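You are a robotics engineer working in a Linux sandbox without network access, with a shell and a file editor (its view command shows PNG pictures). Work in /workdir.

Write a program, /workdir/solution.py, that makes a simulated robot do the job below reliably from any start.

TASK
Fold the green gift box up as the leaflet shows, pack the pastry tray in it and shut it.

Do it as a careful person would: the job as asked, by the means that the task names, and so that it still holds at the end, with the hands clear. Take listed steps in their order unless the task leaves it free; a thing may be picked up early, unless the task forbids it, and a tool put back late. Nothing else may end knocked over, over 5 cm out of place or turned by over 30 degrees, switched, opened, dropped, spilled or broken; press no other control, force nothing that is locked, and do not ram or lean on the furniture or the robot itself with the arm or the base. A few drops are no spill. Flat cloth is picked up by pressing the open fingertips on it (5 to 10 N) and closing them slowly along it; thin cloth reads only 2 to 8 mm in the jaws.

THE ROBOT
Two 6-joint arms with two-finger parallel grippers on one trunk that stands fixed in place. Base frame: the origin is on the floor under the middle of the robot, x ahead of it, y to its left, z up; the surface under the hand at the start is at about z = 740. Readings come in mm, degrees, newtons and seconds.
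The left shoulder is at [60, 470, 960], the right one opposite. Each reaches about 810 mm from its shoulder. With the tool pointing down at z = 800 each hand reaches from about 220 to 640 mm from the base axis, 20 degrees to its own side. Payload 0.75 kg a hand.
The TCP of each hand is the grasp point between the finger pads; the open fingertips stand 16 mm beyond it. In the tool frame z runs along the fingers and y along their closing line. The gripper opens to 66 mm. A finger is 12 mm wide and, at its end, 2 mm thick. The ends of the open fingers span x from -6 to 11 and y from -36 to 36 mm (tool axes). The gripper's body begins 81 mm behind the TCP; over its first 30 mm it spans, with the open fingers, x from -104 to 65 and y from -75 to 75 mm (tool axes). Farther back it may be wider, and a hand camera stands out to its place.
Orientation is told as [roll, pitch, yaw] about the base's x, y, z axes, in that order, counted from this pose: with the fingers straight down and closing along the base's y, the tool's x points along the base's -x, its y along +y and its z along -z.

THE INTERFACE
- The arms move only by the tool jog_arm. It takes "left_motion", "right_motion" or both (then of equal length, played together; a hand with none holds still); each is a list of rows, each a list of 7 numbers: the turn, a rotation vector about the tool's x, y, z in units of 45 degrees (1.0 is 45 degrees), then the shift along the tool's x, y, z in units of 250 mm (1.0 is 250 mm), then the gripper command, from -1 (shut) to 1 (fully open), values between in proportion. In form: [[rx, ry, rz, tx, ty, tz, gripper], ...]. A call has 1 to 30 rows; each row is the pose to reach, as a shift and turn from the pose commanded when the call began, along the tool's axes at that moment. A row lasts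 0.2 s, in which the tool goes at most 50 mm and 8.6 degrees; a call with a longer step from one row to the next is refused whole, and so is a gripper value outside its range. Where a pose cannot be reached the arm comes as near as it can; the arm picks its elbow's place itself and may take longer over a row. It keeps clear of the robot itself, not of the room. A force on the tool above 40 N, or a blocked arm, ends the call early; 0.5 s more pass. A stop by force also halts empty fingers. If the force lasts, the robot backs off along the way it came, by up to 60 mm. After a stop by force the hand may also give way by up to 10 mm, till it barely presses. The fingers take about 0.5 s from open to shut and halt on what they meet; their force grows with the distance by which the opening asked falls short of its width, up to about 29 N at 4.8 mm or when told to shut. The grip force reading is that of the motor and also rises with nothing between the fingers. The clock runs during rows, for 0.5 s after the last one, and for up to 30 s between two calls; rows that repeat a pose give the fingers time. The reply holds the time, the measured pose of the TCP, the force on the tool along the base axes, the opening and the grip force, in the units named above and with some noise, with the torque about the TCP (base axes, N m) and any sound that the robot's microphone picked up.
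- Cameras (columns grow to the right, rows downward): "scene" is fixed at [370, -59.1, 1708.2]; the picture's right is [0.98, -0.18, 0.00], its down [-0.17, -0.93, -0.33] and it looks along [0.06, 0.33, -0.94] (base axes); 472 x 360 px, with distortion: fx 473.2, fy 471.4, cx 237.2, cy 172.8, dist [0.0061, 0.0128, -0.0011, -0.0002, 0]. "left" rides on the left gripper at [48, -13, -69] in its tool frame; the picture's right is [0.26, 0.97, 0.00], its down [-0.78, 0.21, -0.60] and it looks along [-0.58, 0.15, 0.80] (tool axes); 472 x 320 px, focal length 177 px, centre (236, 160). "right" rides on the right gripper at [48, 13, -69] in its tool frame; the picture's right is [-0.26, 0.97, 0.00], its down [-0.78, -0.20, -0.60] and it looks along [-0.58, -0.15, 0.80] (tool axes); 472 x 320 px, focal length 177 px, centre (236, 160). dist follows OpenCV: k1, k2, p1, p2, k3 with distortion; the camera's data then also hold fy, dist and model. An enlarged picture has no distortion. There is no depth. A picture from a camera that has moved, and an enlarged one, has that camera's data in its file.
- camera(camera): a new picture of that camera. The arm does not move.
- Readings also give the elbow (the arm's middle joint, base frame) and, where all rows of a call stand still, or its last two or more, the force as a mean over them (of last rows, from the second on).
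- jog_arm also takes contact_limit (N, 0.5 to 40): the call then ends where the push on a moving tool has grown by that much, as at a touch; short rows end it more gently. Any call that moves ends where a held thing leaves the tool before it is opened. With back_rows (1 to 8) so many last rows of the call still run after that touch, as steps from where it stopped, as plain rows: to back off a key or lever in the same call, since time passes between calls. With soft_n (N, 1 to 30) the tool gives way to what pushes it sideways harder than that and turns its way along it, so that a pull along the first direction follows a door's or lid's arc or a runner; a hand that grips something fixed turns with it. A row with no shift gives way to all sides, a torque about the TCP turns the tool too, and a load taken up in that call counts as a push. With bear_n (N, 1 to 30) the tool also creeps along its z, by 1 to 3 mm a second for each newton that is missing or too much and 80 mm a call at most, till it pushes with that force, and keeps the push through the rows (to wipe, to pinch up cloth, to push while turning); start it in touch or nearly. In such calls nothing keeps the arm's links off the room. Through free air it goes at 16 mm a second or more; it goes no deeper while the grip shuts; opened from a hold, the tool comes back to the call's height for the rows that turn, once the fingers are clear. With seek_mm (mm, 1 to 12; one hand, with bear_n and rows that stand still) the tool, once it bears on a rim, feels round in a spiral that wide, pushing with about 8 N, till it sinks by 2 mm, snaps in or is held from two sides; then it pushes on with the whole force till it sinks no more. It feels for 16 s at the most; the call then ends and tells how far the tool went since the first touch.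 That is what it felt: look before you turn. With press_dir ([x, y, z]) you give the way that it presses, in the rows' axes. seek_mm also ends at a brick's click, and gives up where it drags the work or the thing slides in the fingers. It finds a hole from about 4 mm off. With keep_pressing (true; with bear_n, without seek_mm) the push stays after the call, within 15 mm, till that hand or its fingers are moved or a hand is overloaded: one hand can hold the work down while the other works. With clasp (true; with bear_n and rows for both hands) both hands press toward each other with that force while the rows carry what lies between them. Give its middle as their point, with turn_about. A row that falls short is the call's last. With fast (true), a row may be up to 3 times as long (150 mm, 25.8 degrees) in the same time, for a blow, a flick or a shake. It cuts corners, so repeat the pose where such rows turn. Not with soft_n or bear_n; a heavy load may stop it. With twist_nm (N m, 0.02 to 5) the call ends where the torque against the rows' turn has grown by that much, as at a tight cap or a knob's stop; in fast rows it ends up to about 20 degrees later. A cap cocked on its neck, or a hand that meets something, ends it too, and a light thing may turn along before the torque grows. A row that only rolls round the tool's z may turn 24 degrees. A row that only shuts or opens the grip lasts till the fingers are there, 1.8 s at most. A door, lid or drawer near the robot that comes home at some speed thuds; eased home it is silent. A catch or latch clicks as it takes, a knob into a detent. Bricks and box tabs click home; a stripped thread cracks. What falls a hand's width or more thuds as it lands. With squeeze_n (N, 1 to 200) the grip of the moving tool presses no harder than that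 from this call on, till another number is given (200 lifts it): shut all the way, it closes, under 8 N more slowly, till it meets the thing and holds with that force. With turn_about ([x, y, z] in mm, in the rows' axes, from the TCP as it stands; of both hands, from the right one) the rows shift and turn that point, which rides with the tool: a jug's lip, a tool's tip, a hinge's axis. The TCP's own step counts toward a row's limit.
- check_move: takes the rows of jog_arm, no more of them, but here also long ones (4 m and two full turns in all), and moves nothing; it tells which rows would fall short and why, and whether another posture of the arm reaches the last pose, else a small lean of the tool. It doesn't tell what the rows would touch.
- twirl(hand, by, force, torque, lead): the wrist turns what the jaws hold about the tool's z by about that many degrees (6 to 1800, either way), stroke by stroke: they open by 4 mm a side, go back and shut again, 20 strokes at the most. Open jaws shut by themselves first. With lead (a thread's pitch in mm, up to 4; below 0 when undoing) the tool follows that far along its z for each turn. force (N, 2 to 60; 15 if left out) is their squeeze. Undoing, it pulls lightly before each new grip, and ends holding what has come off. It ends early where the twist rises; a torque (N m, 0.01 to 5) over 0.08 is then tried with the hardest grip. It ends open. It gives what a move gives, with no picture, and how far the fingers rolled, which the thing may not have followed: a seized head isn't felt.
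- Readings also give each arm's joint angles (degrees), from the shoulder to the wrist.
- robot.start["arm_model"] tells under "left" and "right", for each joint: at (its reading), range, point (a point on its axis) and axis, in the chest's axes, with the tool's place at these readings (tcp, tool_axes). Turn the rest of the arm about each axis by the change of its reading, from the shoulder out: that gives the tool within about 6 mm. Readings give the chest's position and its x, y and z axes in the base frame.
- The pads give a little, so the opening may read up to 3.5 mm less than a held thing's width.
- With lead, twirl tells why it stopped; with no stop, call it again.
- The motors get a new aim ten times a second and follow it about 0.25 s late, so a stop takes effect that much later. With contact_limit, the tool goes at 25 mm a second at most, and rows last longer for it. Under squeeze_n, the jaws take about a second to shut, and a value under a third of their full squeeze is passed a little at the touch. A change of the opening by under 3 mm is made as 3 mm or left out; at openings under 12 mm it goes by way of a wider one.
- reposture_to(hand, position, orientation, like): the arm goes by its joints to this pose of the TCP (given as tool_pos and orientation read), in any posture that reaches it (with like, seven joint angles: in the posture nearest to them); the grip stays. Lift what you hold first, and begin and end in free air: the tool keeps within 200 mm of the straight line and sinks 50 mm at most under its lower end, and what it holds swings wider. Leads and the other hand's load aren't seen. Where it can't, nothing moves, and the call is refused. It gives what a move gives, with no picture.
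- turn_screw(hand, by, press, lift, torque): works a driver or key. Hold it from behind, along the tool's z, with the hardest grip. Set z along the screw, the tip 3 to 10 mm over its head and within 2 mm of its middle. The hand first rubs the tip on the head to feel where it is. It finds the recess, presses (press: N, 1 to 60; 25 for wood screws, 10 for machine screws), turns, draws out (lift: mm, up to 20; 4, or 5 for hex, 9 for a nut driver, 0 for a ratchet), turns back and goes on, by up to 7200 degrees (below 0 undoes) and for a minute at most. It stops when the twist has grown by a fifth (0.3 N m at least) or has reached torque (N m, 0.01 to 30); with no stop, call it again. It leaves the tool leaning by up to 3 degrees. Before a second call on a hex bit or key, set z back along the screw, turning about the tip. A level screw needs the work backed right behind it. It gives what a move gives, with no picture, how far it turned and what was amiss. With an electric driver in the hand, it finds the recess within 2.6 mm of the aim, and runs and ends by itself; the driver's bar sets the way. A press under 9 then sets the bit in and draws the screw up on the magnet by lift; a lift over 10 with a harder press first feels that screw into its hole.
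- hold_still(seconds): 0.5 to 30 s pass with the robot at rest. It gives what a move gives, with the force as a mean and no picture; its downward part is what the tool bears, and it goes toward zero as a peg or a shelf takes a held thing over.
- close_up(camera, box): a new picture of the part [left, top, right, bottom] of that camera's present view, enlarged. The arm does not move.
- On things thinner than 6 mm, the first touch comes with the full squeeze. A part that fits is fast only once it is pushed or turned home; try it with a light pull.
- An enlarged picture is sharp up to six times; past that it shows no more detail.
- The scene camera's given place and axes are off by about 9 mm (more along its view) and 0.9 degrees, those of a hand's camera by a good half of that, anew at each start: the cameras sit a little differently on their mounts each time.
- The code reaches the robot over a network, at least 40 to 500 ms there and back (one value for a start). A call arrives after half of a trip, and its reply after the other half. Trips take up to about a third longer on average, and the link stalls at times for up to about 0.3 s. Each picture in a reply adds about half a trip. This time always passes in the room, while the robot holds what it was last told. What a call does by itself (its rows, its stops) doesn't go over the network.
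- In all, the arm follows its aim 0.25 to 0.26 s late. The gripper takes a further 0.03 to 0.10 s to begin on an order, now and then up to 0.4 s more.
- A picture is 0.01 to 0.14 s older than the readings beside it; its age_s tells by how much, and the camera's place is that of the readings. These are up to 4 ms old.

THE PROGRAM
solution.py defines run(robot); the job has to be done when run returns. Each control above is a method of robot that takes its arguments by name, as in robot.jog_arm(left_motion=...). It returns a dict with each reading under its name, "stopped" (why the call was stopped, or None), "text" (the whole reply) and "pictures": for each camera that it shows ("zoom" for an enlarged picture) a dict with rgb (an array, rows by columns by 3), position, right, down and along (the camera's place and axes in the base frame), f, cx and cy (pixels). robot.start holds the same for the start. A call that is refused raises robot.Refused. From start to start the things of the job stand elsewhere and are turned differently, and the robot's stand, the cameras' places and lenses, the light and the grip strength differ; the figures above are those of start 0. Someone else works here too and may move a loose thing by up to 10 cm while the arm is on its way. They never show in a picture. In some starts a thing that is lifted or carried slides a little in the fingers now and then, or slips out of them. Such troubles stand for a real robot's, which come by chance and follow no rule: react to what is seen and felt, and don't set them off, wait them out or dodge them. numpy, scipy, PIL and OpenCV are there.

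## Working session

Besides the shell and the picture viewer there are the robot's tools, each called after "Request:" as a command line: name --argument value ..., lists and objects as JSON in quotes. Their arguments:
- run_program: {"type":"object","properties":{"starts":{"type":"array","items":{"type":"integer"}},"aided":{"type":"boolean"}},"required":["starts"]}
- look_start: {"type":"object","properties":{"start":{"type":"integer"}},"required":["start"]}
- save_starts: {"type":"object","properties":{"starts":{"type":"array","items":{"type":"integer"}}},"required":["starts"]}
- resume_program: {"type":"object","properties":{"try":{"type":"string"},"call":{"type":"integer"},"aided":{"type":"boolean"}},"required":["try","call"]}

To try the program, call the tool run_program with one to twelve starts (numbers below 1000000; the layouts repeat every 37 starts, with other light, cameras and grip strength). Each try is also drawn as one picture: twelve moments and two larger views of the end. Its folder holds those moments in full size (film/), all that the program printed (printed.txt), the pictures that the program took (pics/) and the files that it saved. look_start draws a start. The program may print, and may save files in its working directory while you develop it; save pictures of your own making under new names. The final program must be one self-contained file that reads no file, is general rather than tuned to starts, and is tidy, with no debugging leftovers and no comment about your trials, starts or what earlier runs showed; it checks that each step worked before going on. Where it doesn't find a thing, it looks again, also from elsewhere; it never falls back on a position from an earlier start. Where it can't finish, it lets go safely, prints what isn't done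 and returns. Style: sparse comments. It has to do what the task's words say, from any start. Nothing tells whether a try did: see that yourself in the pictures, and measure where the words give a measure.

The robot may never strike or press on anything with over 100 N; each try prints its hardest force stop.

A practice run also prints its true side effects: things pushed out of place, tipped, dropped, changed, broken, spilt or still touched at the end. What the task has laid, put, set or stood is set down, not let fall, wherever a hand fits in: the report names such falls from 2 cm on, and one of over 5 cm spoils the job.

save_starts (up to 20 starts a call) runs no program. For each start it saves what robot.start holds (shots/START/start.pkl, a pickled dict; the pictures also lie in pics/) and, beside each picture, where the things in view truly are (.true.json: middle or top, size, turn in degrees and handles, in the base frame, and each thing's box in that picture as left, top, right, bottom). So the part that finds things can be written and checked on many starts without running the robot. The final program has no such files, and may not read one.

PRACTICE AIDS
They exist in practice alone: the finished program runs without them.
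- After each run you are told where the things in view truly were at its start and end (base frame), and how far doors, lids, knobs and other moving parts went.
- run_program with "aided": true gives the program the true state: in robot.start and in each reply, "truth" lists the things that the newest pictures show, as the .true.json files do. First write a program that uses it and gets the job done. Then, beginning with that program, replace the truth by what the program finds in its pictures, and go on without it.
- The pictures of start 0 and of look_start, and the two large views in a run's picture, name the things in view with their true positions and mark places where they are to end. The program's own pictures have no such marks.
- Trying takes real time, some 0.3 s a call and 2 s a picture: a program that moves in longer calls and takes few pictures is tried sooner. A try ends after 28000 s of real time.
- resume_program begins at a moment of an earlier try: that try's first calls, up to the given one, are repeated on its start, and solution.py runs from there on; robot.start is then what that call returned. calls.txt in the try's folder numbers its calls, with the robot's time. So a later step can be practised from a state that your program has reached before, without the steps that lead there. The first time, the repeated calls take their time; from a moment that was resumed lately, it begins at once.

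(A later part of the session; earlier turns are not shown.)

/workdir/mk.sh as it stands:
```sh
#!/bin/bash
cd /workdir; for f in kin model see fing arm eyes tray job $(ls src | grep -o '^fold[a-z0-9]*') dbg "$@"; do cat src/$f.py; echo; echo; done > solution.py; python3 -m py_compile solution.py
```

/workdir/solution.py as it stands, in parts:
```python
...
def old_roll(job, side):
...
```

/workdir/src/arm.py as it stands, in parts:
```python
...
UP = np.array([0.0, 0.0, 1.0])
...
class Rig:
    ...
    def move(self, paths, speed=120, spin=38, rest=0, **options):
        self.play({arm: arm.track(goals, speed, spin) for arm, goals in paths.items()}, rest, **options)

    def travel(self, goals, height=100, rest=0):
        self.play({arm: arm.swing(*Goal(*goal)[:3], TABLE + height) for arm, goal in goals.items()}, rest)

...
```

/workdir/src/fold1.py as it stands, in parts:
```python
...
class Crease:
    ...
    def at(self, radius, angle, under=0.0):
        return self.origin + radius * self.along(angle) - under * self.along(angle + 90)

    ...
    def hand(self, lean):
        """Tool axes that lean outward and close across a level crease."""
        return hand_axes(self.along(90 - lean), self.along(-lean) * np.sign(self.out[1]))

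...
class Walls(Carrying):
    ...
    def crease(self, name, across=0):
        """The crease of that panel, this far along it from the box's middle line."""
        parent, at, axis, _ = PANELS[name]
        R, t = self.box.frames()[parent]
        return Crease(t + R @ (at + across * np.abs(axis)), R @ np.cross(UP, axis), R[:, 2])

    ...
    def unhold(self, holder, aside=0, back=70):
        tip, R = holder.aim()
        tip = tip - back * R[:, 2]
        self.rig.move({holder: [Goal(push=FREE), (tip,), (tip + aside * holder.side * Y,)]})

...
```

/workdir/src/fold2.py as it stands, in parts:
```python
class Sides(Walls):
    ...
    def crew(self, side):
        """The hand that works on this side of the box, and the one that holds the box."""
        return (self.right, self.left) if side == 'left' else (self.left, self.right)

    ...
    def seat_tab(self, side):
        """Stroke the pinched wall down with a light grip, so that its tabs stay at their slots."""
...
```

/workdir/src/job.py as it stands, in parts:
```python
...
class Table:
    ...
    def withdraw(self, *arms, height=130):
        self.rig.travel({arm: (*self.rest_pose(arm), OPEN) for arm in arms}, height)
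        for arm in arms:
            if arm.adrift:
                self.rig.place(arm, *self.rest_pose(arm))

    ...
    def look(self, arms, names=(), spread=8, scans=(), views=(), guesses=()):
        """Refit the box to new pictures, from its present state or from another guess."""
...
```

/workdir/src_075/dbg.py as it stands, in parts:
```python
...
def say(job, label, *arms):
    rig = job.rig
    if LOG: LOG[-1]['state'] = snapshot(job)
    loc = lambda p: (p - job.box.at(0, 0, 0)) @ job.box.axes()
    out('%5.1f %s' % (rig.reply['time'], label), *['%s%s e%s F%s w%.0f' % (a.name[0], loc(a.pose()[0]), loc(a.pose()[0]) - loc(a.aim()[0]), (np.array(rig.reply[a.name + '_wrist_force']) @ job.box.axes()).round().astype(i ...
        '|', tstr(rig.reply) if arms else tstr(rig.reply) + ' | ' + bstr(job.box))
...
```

```bash
cd /workdir && ./sx
```

```text
/workdir/runs/080_start10008
382.9 old rolled l[ -0.5 -72.5  15.3] e[-0.5  0.   1. ] F[ 6 -6  3] w34 | box 384,14,741 y180 t0 Lt=95 Rt=24 Ri=124 Ro=88 Li=84 Lo=90 F=88 B=88
385.7 old pinched l[-11.  -85.2  15.4] e[-11.   -0.4   3.1] F[  6 -15   5] w9 | box 391,16,744 y178 t2 Lt=95 Rt=58 Ri=121 Ro=90 Li=84 Lo=90 F=88 B=89
389.5 released l[  -2.4 -224.4   27.3] e[-2.4 -1.2  1. ] F[ 5 -1  3] w0 | box 390,16,741 y178 t0 Lt=95 Rt=29 Ri=67 Ro=49 Li=84 Lo=90 F=88 B=89
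392.7 rolled l[ -1.7 -85.   63.2] e[-1.7  2.3  4.4] F[ 6 -5  3] w40 | box 390,16,741 y178 t0 Lt=95 Rt=29 Ri=67 Ro=81 Li=84 Lo=90 F=88 B=89
393.8 rolled l[ -4.1 -77.3  50.8] e[-4.1 -1.6  1.4] F[ 1 -2 -3] w40 | box 390,16,741 y178 t0 Lt=95 Rt=29 Ri=67 Ro=87 Li=84 Lo=90 F=89 B=89
395.1 rolled l[ -2.4 -76.2  42. ] e[-2.4 -2.1 -0. ] F[ 2 -3  0] w37 | box 390,16,741 y178 t0 Lt=95 Rt=35 Ri=83 Ro=86 Li=84 Lo=90 F=89 B=89
396.2 rolled l[ -1.5 -76.9  32.1] e[-1.5 -3.4 -0.5] F[ 6 -7  3] w36 | box 390,16,741 y178 t0 Lt=95 Rt=40 Ri=97 Ro=84 Li=84 Lo=90 F=89 B=89
397.2 rolled l[ -0.9 -75.   15.2] e[-0.9 -2.   0.1] F[ 5 -7  4] w33 | box 390,16,741 y178 t0 Lt=95 Rt=43 Ri=108 Ro=88 Li=84 Lo=90 F=89 B=89
402.1 pinched l[  1.3 -82.5  11.4] e[ 1.3  2.3 -0.9] F[ 5 -7  3] w8 | box 393,13,742 y181 t0 Lt=95 Rt=60 Ri=119 Ro=90 Li=84 Lo=90 F=89 B=89
405.5 borne l[  0.9 -83.6   3.8] e[-0.4 -1.1 -7.7] F[ 3 -6 15] w10 | box 393,13,741 y181 t0 Lt=95 Rt=61 Ri=118 Ro=90 Li=84 Lo=90 F=89 B=89
410.9 end l[ -0.2 -96.5  83.1] e[-1.2 -0.9  1.1] F[ 0  1 -5] w66 | box 392,12,741 y180 t0 Lt=95 Rt=34 Ri=67 Ro=52 Li=84 Lo=90 B=89
```

```bash
cd /workdir && cat > src/e2.py <<'EOF'
def script(job):
    side = 'right'
    old_roll(job, side)
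    job.withdraw(job.left); job.look([], [], scans=[[side + ' outer', side + ' top']])
    worker, holder = job.crew(side)
    outer, goal = job.crease(side + ' outer'), partial(job.side_goal, side)
    job.rig.travel({worker: (outer.at(135, 0) + 25 * UP, outer.hand(50), 0)})
    near = 8
    for part in [[(22, 4, 18, 18, 10), (42, 5, 20, 18, 30), (65, 10, 24, 18, 40), (90, 16, 28, 18, 40), (90, 25, 50, near + 3, 32)],
                 [(90, 35, 70, near)], [(90, 60, 75, near)], [(90, 85, 80, near)], [(90, 90, 65, 25)], [(90, 92, 56, 45)]]:
        job.rig.move({worker: [goal(*s) for s in part]}, speed=60, rest=2)
        say(job, 'rolled', worker)
    job.unhold(holder, 30, 105)
    job.rig.move({worker: [goal(90, 80, 80, 47), (outer.at(11, 90, -3.4), outer.hand(-4), 0, -6 * UP)]}, speed=30, rest=4)
    say(job, 'pinched', worker)
    job.seat_tab(side)
    say(job, 'end', job.left)
EOF
./mk.sh state old_roll e2
```

```text
(no output)
```

Request:
resume_program --try "076_start10008" --call 234 --aided true

```text
start 10008: the program ran to its end; ended at 421 s after 19 calls; force stops 0; side effects: none; picture: runs/081_start10008/film.png
truly, at the start (base frame, mm): green gift box middle [312.0, 271.0, 741.0], turned -93.0 degrees; pastry tray middle [484.0, -54.0, 754.0], turned 67.0 degrees; green gift box inside top [316.0, 270.0, 743.0], turned -93.0 degrees; green gift box left inner wall middle [321.0, 447.0, 741.0], turned to -0.0 degrees (shut 90.0, open 0.0); green gift box left wall top middle [320.0, 417.0, 741.0], turned to -0.0 degrees (shut 90.0, open 0.0); green gift box left outer wall middle [318.0, 386.0, 741.0], turned to -0.0 degrees (shut 90.0, open 0.0); green gift box left back ear middle [395.0, 374.0, 741.0], turned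 to 0.0 degrees (shut 90.0, open 0.0); green gift box left front ear middle [240.0, 382.0, 741.0], turned to -0.0 degrees (shut 90.0, open 0.0); green gift box left lid wing middle [474.0, 359.0, 741.0], turned to 0.0 degrees (shut 90.0, open 0.0); green gift box back wall middle [391.0, 266.0, 741.0], turned to -0.0 degrees (shut 90.0, open 0.0); green gift box front wall middle [233.0, 275.0, 741.0], turned to 0.0 degrees (shut 90.0, open 0.0); green gift box lid middle [468.0, 262.0, 741.0], turned to -0.0 degrees (shut 90.0, open 0.0); green gift box tuck flap middle [542.0, 258.0, 741.0], turned to -0.0 degrees (shut 90.0, open 0.0); green gift box right back ear middle [384.0, 159.0, 741.0], turned to 0.0 degrees (shut 90.0, open 0.0); green gift box right outer wall middle [306.0, 155.0, 741.0], turned to -0.0 degrees (shut 90.0, open 0.0); green gift box right front ear middle [229.0, 167.0, 741.0], turned to -0.0 degrees (shut 90.0, open 0.0)
truly, at the end (base frame, mm): green gift box middle [392.0, 9.0, 741.0], turned 88.0 degrees; pastry tray middle [486.0, -333.0, 754.0], turned 90.0 degrees; green gift box inside top [388.0, 9.0, 743.0], turned 88.0 degrees; green gift box right inner wall middle [396.0, 108.0, 804.0], turned to 67.5 degrees (shut 90.0, open 0.0); green gift box right wall top middle [397.0, 132.0, 788.0], turned to 33.5 degrees (shut 90.0, open 0.0); green gift box left wall top middle [389.0, -76.0, 796.0], turned to 94.7 degrees (shut 90.0, open 0.0); green gift box right outer wall middle [396.0, 115.0, 763.0], turned to 51.8 degrees (shut 90.0, open 0.0); green gift box right back ear middle [366.0, 97.0, 768.0], turned to 85.3 degrees (shut 90.0, open 0.0); green gift box right front ear middle [425.0, 94.0, 768.0], turned to 86.4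 degrees (shut 90.0, open 0.0); green gift box left outer wall middle [389.0, -79.0, 769.0], turned to 89.5 degrees (shut 90.0, open 0.0); green gift box left inner wall middle [389.0, -72.0, 769.0], turned to 84.5 degrees (shut 90.0, open 0.0); green gift box right lid wing middle [306.0, 109.0, 830.0], turned to 0.2 degrees (shut 90.0, open 0.0); green gift box left back ear middle [359.0, -75.0, 768.0], turned to 89.4 degrees (shut 90.0, open 0.0); green gift box left lid wing middle [298.0, -84.0, 830.0], turned to 0.1 degrees (shut 90.0, open 0.0); green gift box front wall middle [444.0, 7.0, 769.0], turned to 88.8 degrees (shut 90.0, open 0.0); green gift box back wall middle [340.0, 11.0, 769.0], turned to 88.7 degrees (shut 90.0, open 0.0)
truly, parts that move: green gift box left inner wall turns from 90 (shut) to 0 (open) degrees: -0 at the start, -0 to 84.5 on the way, 84.5 at the end; green gift box left wall top turns from 90 (shut) to 0 (open) degrees: -0 at the start, -0 to 94.8 on the way, 94.7 at the end; green gift box left outer wall turns from 90 (shut) to 0 (open) degrees: -0 at the start, -0 to 89.5 on the way, 89.5 at the end; green gift box left back ear turns from 90 (shut) to 0 (open) degrees: 0 at the start, 0 to 89.4 on the way, 89.4 at the end; green gift box left front ear turns from 90 (shut) to 0 (open) degrees: -0 at the start, -0 to -0 on the way, -0 at the end; green gift box left lid wing turns from 90 (shut) to 0 (open) degrees: 0 at the start, 0 to 0.1 on the way, 0.1 at the end; green gift box back wall turns from 90 (shut) to 0 (open) degrees: -0 at the start, -0 to 88.7 on the way, 88.7 at the end; green gift box front wall turns from 90 (shut) to 0 (open) degrees: 0 at the start, 0 to 88.8 on the way, 88.8 at the end
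```

```bash
cd /workdir && ./sx
```

```text
/workdir/runs/081_start10008
382.9 old rolled l[ -0.5 -72.5  15.3] e[-0.5  0.   1. ] F[ 6 -6  3] w34 | box 384,14,741 y180 t0 Lt=95 Rt=24 Ri=124 Ro=88 Li=84 Lo=90 F=88 B=88
385.7 old pinched l[-11.  -85.2  15.4] e[-11.   -0.4   3.1] F[  6 -15   5] w9 | box 391,16,744 y178 t2 Lt=95 Rt=58 Ri=121 Ro=90 Li=84 Lo=90 F=88 B=89
389.5 released l[  -2.4 -224.4   27.3] e[-2.4 -1.2  1. ] F[ 5 -1  3] w0 | box 390,16,741 y178 t0 Lt=95 Rt=29 Ri=67 Ro=49 Li=84 Lo=90 F=88 B=89
392.4 look 0.95 0.95 | box 390,16,741 y178 t0 Lt=95 Rt=29 Ri=67 Ro=49 Li=84 Lo=90 F=88 B=89
399.0 rolled l[ -4.  -85.2  56.7] e[-4.  -0.9  3.1] F[ 6 -4  4] w32 | box 390,16,741 y178 t0 Lt=95 Rt=29 Ri=67 Ro=81 Li=84 Lo=90 F=89 B=89
400.4 rolled l[ -3.5 -85.2  54.8] e[-3.5 -2.3  0. ] F[-1  0 -5] w18 | box 390,16,741 y178 t0 Lt=95 Rt=34 Ri=80 Ro=85 Li=84 Lo=90 F=89 B=89
402.1 rolled l[ -2.2 -84.4  51. ] e[-2.2 -1.8 -0.7] F[ 6 -6  3] w16 | box 390,16,741 y178 t0 Lt=95 Rt=37 Ri=103 Ro=85 Li=84 Lo=90 F=89 B=89
403.7 rolled l[ -1.9 -83.2  50.4] e[-1.9  0.6  1.4] F[ 5 -7  3] w12 | box 390,16,741 y178 t0 Lt=95 Rt=41 Ri=115 Ro=89 Li=84 Lo=90 F=89 B=89
405.8 rolled l[  1.8 -79.3  31.5] e[ 1.8  0.3 -1.3] F[-2  3  4] w20 | box 390,16,741 y178 t0 Lt=95 Rt=42 Ri=115 Ro=89 Li=84 Lo=90 F=89 B=89
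407.2 rolled l[  2.7 -73.4  14.2] e[ 2.7 -0.4 -0.9] F[-1  2  5] w34 | box 390,16,741 y178 t0 Lt=95 Rt=43 Ri=109 Ro=88 Li=84 Lo=90 F=89 B=89
412.0 pinched l[  1.7 -81.6  11.1] e[ 1.7  3.2 -1.2] F[ 6 -6  3] w8 | box 392,14,742 y179 t0 Lt=95 Rt=60 Ri=119 Ro=90 Li=84 Lo=90 F=89 B=89
415.5 borne l[  0.9 -82.3   3.9] e[-0.8 -0.7 -7.3] F[ 3 -6 13] w10 | box 392,14,741 y179 t0 Lt=95 Rt=61 Ri=119 Ro=90 Li=84 Lo=90 F=89 B=89
420.9 end l[  1.5 -94.6  82.3] e[ 0.6 -0.3  0.3] F[-1  0 -5] w66 | box 392,9,741 y178 t0 Lt=95 Rt=34 Ri=68 Ro=52 Li=84 Lo=90 F=89 B=89
```

```bash
cd /workdir && ls && cat src/fold2.py
```

```text
__pycache__
an1.py
an2.py
an3.py
an4.py
an5.py
an6.py
cal1.py
cal2.py
d1.py
d10.py
d11.py
d2.py
d3.py
d4.py
d5.py
d5_after.txt
d5_before.txt
d6.py
d7.py
d8.py
d9.py
dry.py
f1.py
f2.py
geo.py
lg
lib.py
mk.sh
mkfinal.py
mont.py
o1.txt
o2.txt
o21.txt
outl.py
pics
rect.py
replay.py
res.py
rp.py
runs
shots
sl
sm
solution.py
solution_075.py
src
src_045
src_046
src_051
src_054
src_056
src_065
src_066
src_074
src_075
start0
sub.py
sv.py
sx
t1.py
t10.py
t11.py
t12.py
t13.py
t14.py
t15.py
t16.py
t17.py
t18.py
t19.py
t2.py
t20.py
t21.py
t22.py
t23.py
t24.py
t3.py
t4.py
t5.py
t6.py
t7.py
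t8.py
t9.py
top.py
trayviews.pkl
v
class Sides(Walls):
    """Folding in the ears and rolling the side walls over them, with the lid toward the robot."""

    def crew(self, side):
        """The hand that works on this side of the box, and the one that holds the box."""
        return (self.right, self.left) if side == 'left' else (self.left, self.right)

    def outward(self, side):
        return SIDES[side] * self.box.axes()[:, 1]

    def ear_goal(self, side, wall, angle):
        crease = self.crease(f'{side} {wall} ear', 68.5 if wall == 'back' else -68.5)
        out, forth = (0.45, 0.22) if wall == 'front' else (0.58, 0.45)
        out, forth = np.interp(angle, [20, 110], [1, out]), np.interp(angle, [70, 130], [0, forth])
        R, push = hand_axes(UP + out * self.outward(side) + forth * crease.up, Y), crease.along(angle + 90)
        tip = crease.at(38, angle, CARD / 2 + overhang(R, push))
        return point(*tip[:2], np.interp(angle, [60, 150], [18, 10])), R, 0, 1.3 * push * (angle > -10)

    def fold_ears(self, side):
        worker, holder = self.crew(side)
        self.bring_box(LID_NEAR)
        walls = [wall for wall in ('front', 'back') if self.box.state[f'{side} {wall} ear'] < 65]
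        for wall in walls:
            name = f'{side} {wall} ear'
            start = lambda: self.ear_goal(side, wall, min(self.box.state[name], 0) - 20)[:2]
            behind = lambda: start()[0] - 28 * self.crease(name).up
            outside = behind() + 45 * self.outward(side) + 15 * UP, start()[1], 0
            if wall == walls[0]:
                spot = -12, -40 * SIDES[side], CARD
                self.hold(holder, spot, self.crease(side + ' outer').hand(-20), worker, outside, 85)
            self.rig.move({worker: [outside, (behind(),), start()]}, speed=90)
            self.rig.move({worker: [self.ear_goal(side, wall, a) for a in (0, 20, 40, 60, 80, 100, 120, 135, 148)]},
                          speed=60, rest=15)
            say(self, 'swept', worker)
            tip, R = self.ear_goal(side, wall, 60)[:2]
            self.rig.move({worker: [self.ear_goal(side, wall, a) for a in (130, 110, 90)]
                           + [(tip, R, 0, FREE), (tip + 45 * self.outward(side) + 20 * UP,)]}, speed=80)
            self.box.state[name] = 85
        ears = [side + ' front ear', side + ' back ear']
        self.look([worker, holder], ['front', 'back', 'lid'] + ears, scans=[[ear] for ear in ears])
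        for ear in ears:
            self.demand(ear, 65)
        if walls:
            self.unhold(holder)

    def square_walls(self, side):
        """Bear on both ears and draw them together, which sets the front and back walls upright."""
        worker = self.crew(side)[0]
        u = self.box.axes()[:, 0]
        R = hand_axes(UP + self.outward(side), u * SIDES[side])
        tip, outside = self.box.at(0, 70 * SIDES[side], 51), self.box.at(0, 130 * SIDES[side], 75)
        self.rig.move({worker: [(outside, R, OPEN), (tip + 20 * UP,)]})
        self.rig.move({worker: [(tip,), Goal(push=-6 * UP), Goal(grip=38, time=1.2)]}, speed=50, rest=5)
        say(self, 'squared', worker)
        self.rig.move({worker: [Goal(tip + 20 * UP, push=FREE), (outside,)]})

    def lock_side(self, side):
        worker, holder = self.crew(side)
        self.loosen([side + ' outer', side + ' top'])
        self.bring_box(LID_NEAR)
        clicks = self.rig.clicks
        if not (self.box.standing(side) and side in self.clicked):
            self.clicked = [other for other in self.clicked if other != side]
            self.lift_side(side)
            if self.box.state[side + ' outer'] < 25:
                self.scoop_side(side)
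            self.roll_over(side)
            self.seat_tab(side)
        self.press_rim(side)
        if self.rig.clicks > clicks:
            self.clicked.append(side)
        self.withdraw(worker, holder)
        self.look([], ['front', 'back', 'lid'], scans=[[side + ' outer', side + ' top']])
        self.demand(side + ' outer', 90)
        if side not in self.clicked and self.retries < 2:
            raise Failed(f'the {side} wall did not click home')

    def check_sides(self):
        self.inspect()
        for side in SIDES:
            if not self.box.standing(side):
                self.lock_side(side)
                raise Failed(f'the {side} wall had sprung open')

    def lift_side(self, side):
        """Hold the box and raise the side panels' edge enough for a finger to get under it."""
        worker, holder = self.crew(side)
        outer = self.crease(side + ' outer', -18)
        ready = outer.finger(outer.at(125, 0) + 40 * UP, 10)
        self.hold(holder, (-12, -28 * SIDES[side], CARD), outer.hand(-20), worker, ready, 85)
        if self.box.state[side + ' outer'] < 10:
            if not self.box.fixed('front'):
                self.square_walls(side)
                self.rig.move({worker: [ready]})
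            if self.box.state[side + ' top'] < 4:
                top = self.crease(side + ' top', -18)
                top.origin += 3.4 * top.out
                self.pry(worker, top, 56.1, 55, heft=1)
                self.box.state[side + ' top'] = 8
        outer = self.crease(side + ' outer')
        self.rig.move({worker: [(outer.at(135, 0) + 25 * UP, outer.hand(50), 0)]}, rest=1)
        self.look([worker], ['front', 'back', side + ' top'], 5)
        self.demand(side + ' top', 3.5)

    def side_goal(self, side, wall, top, inner, radius, width=None):
        """The inner fingertip at this radius on the inner wall; with no width given the other is on the outer wall."""
        outer, fold, lean = self.crease(side + ' outer'), top + inner, np.interp(wall, [10, 50], [50, 55])
        touch = outer.at(55.1, wall) + 6.8 * outer.along(wall + top) + radius * outer.along(wall + fold)
        touch -= CARD / 2 * outer.along(wall + fold + 90)
        if width is None:
            gap = outer.at(55.1 - radius, wall, CARD / 2) - touch
            lean, width = -np.degrees(np.arctan2(gap @ UP, gap @ outer.out)), np.linalg.norm(gap)
        tip = touch + (width / 2 + 2 * (fold < 60)) * outer.along(-lean)
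        return tip, outer.hand(lean), width, -np.interp(fold, [90, 130], [0, 4]) * UP

    def scoop_side(self, side):
        """Swing the side panels up from below and let them sink back to where the crease holds them."""
        worker, outer = self.crew(side)[0], self.crease(side + ' outer')
        self.rig.move({worker: [(outer.at(124, 0) + UP,), (outer.at(107, 0) + UP / 2,)]}, speed=40)
        stages = [(0, 2, 16, 45), (5, 8, 28, 43), (20, 14, 38, 43), (50, 14, 36, 42), (82, 13, 33, 41)]
        self.rig.move({worker: [self.side_goal(side, *stage, 0) for stage in stages]}, speed=70, rest=2)
        say(self, 'scooped', worker)
        self.rig.move({worker: [self.side_goal(side, *stage, 0) for stage in [(50, 10, 28, 42), (22, 4, 18, 42)]]})
        say(self, 'sunk', worker)

    def roll_over(self, side):
        """Fold the side panels between the fingers and pinch the tabs over the base.

        The inner finger starts near the top and only slides toward the edge, so that the top strip folds first.
        """
        worker, holder = self.crew(side)
        outer, goal = self.crease(side + ' outer'), partial(self.side_goal, side)
        stages = [(22, 4, 18, 18, 10), (42, 5, 20, 18, 30), (65, 10, 24, 18, 40), (90, 16, 28, 18, 40),
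                  (90, 34, 30, 19, 42), (90, 52, 34, 21), (90, 70, 40, 24), (90, 84, 46, 30), (90, 92, 56, 45)]
        for part in PARTS:
            self.rig.move({worker: [goal(*stage) for stage in stages[part]]}, speed=60)
            say(self, 'rolled', worker)
        self.unhold(holder, 30, 105)
        self.rig.move({worker: [goal(90, 80, 80, 47), (outer.at(11, 90, -3.4), outer.hand(-4), 0, -6 * UP)]},
                      speed=30, rest=4)
        say(self, 'pinched', worker)
        if worker.width > 13:
            self.rig.move({worker: [Goal(push=-18 * UP)]}, rest=5)
            say(self, 'pinched down', worker)

    def seat_tab(self, side):
        """Stroke the pinched wall down with a light grip, so that its tabs stay at their slots."""
        worker = self.crew(side)[0]
        outer = self.crease(side + ' outer')
        self.rig.move({worker: [Goal(worker.pose()[0], outer.hand(-7), push=-6 * UP)]}, rest=2, squeeze_n=7)
        self.rig.move({worker: [Goal(push=-22 * UP)]}, rest=2)
        say(self, 'borne', worker)
        tip = worker.pose()[0]
        self.rig.move({worker: [Goal(tip, push=-6 * UP), Goal(grip=20, push=FREE), Goal(time=0.4),
                                (point(*tip[:2], 14),), Goal(grip=OPEN)]}, speed=40, rest=2, squeeze_n=200)
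        tip = point(*(tip + 12 * outer.out)[:2], 24)
        self.rig.move({worker: [(tip, outer.hand(0)), (tip + 58 * UP,)]}, speed=80, rest=1)
        self.box.state.update({f'{side} {name}': 90 for name in ('outer', 'top', 'front ear', 'back ear')},
                              front=89, back=89)

    def press_rim(self, side):
        """Press the rolled wall's top down, which sinks the tabs into their slots."""
        worker, holder = self.crew(side)
        rim, R = lambda: self.box.at(0, 84.5 * SIDES[side], 57), self.crease(side + ' outer').hand(0)
        self.rig.travel({worker: (rim() + 12 * self.outward(side) + 25 * UP, R, OPEN)}, 80, 1)
        self.look([worker, holder], ['front', 'back', 'lid'], scans=[[side + ' outer', side + ' top']])
        self.demand(side + ' outer', 90)
        self.rig.move({worker: [Goal(rim() + 12 * UP, grip=0)]}, rest=1)
        self.rig.move({worker: [(rim(),)] + 2 * [Goal(push=-19 * UP), Goal(push=-4 * UP)]}, speed=40)
        say(self, 'pressed', worker)
        self.rig.move({worker: [Goal(push=FREE), (rim() + 30 * UP,)]})
```

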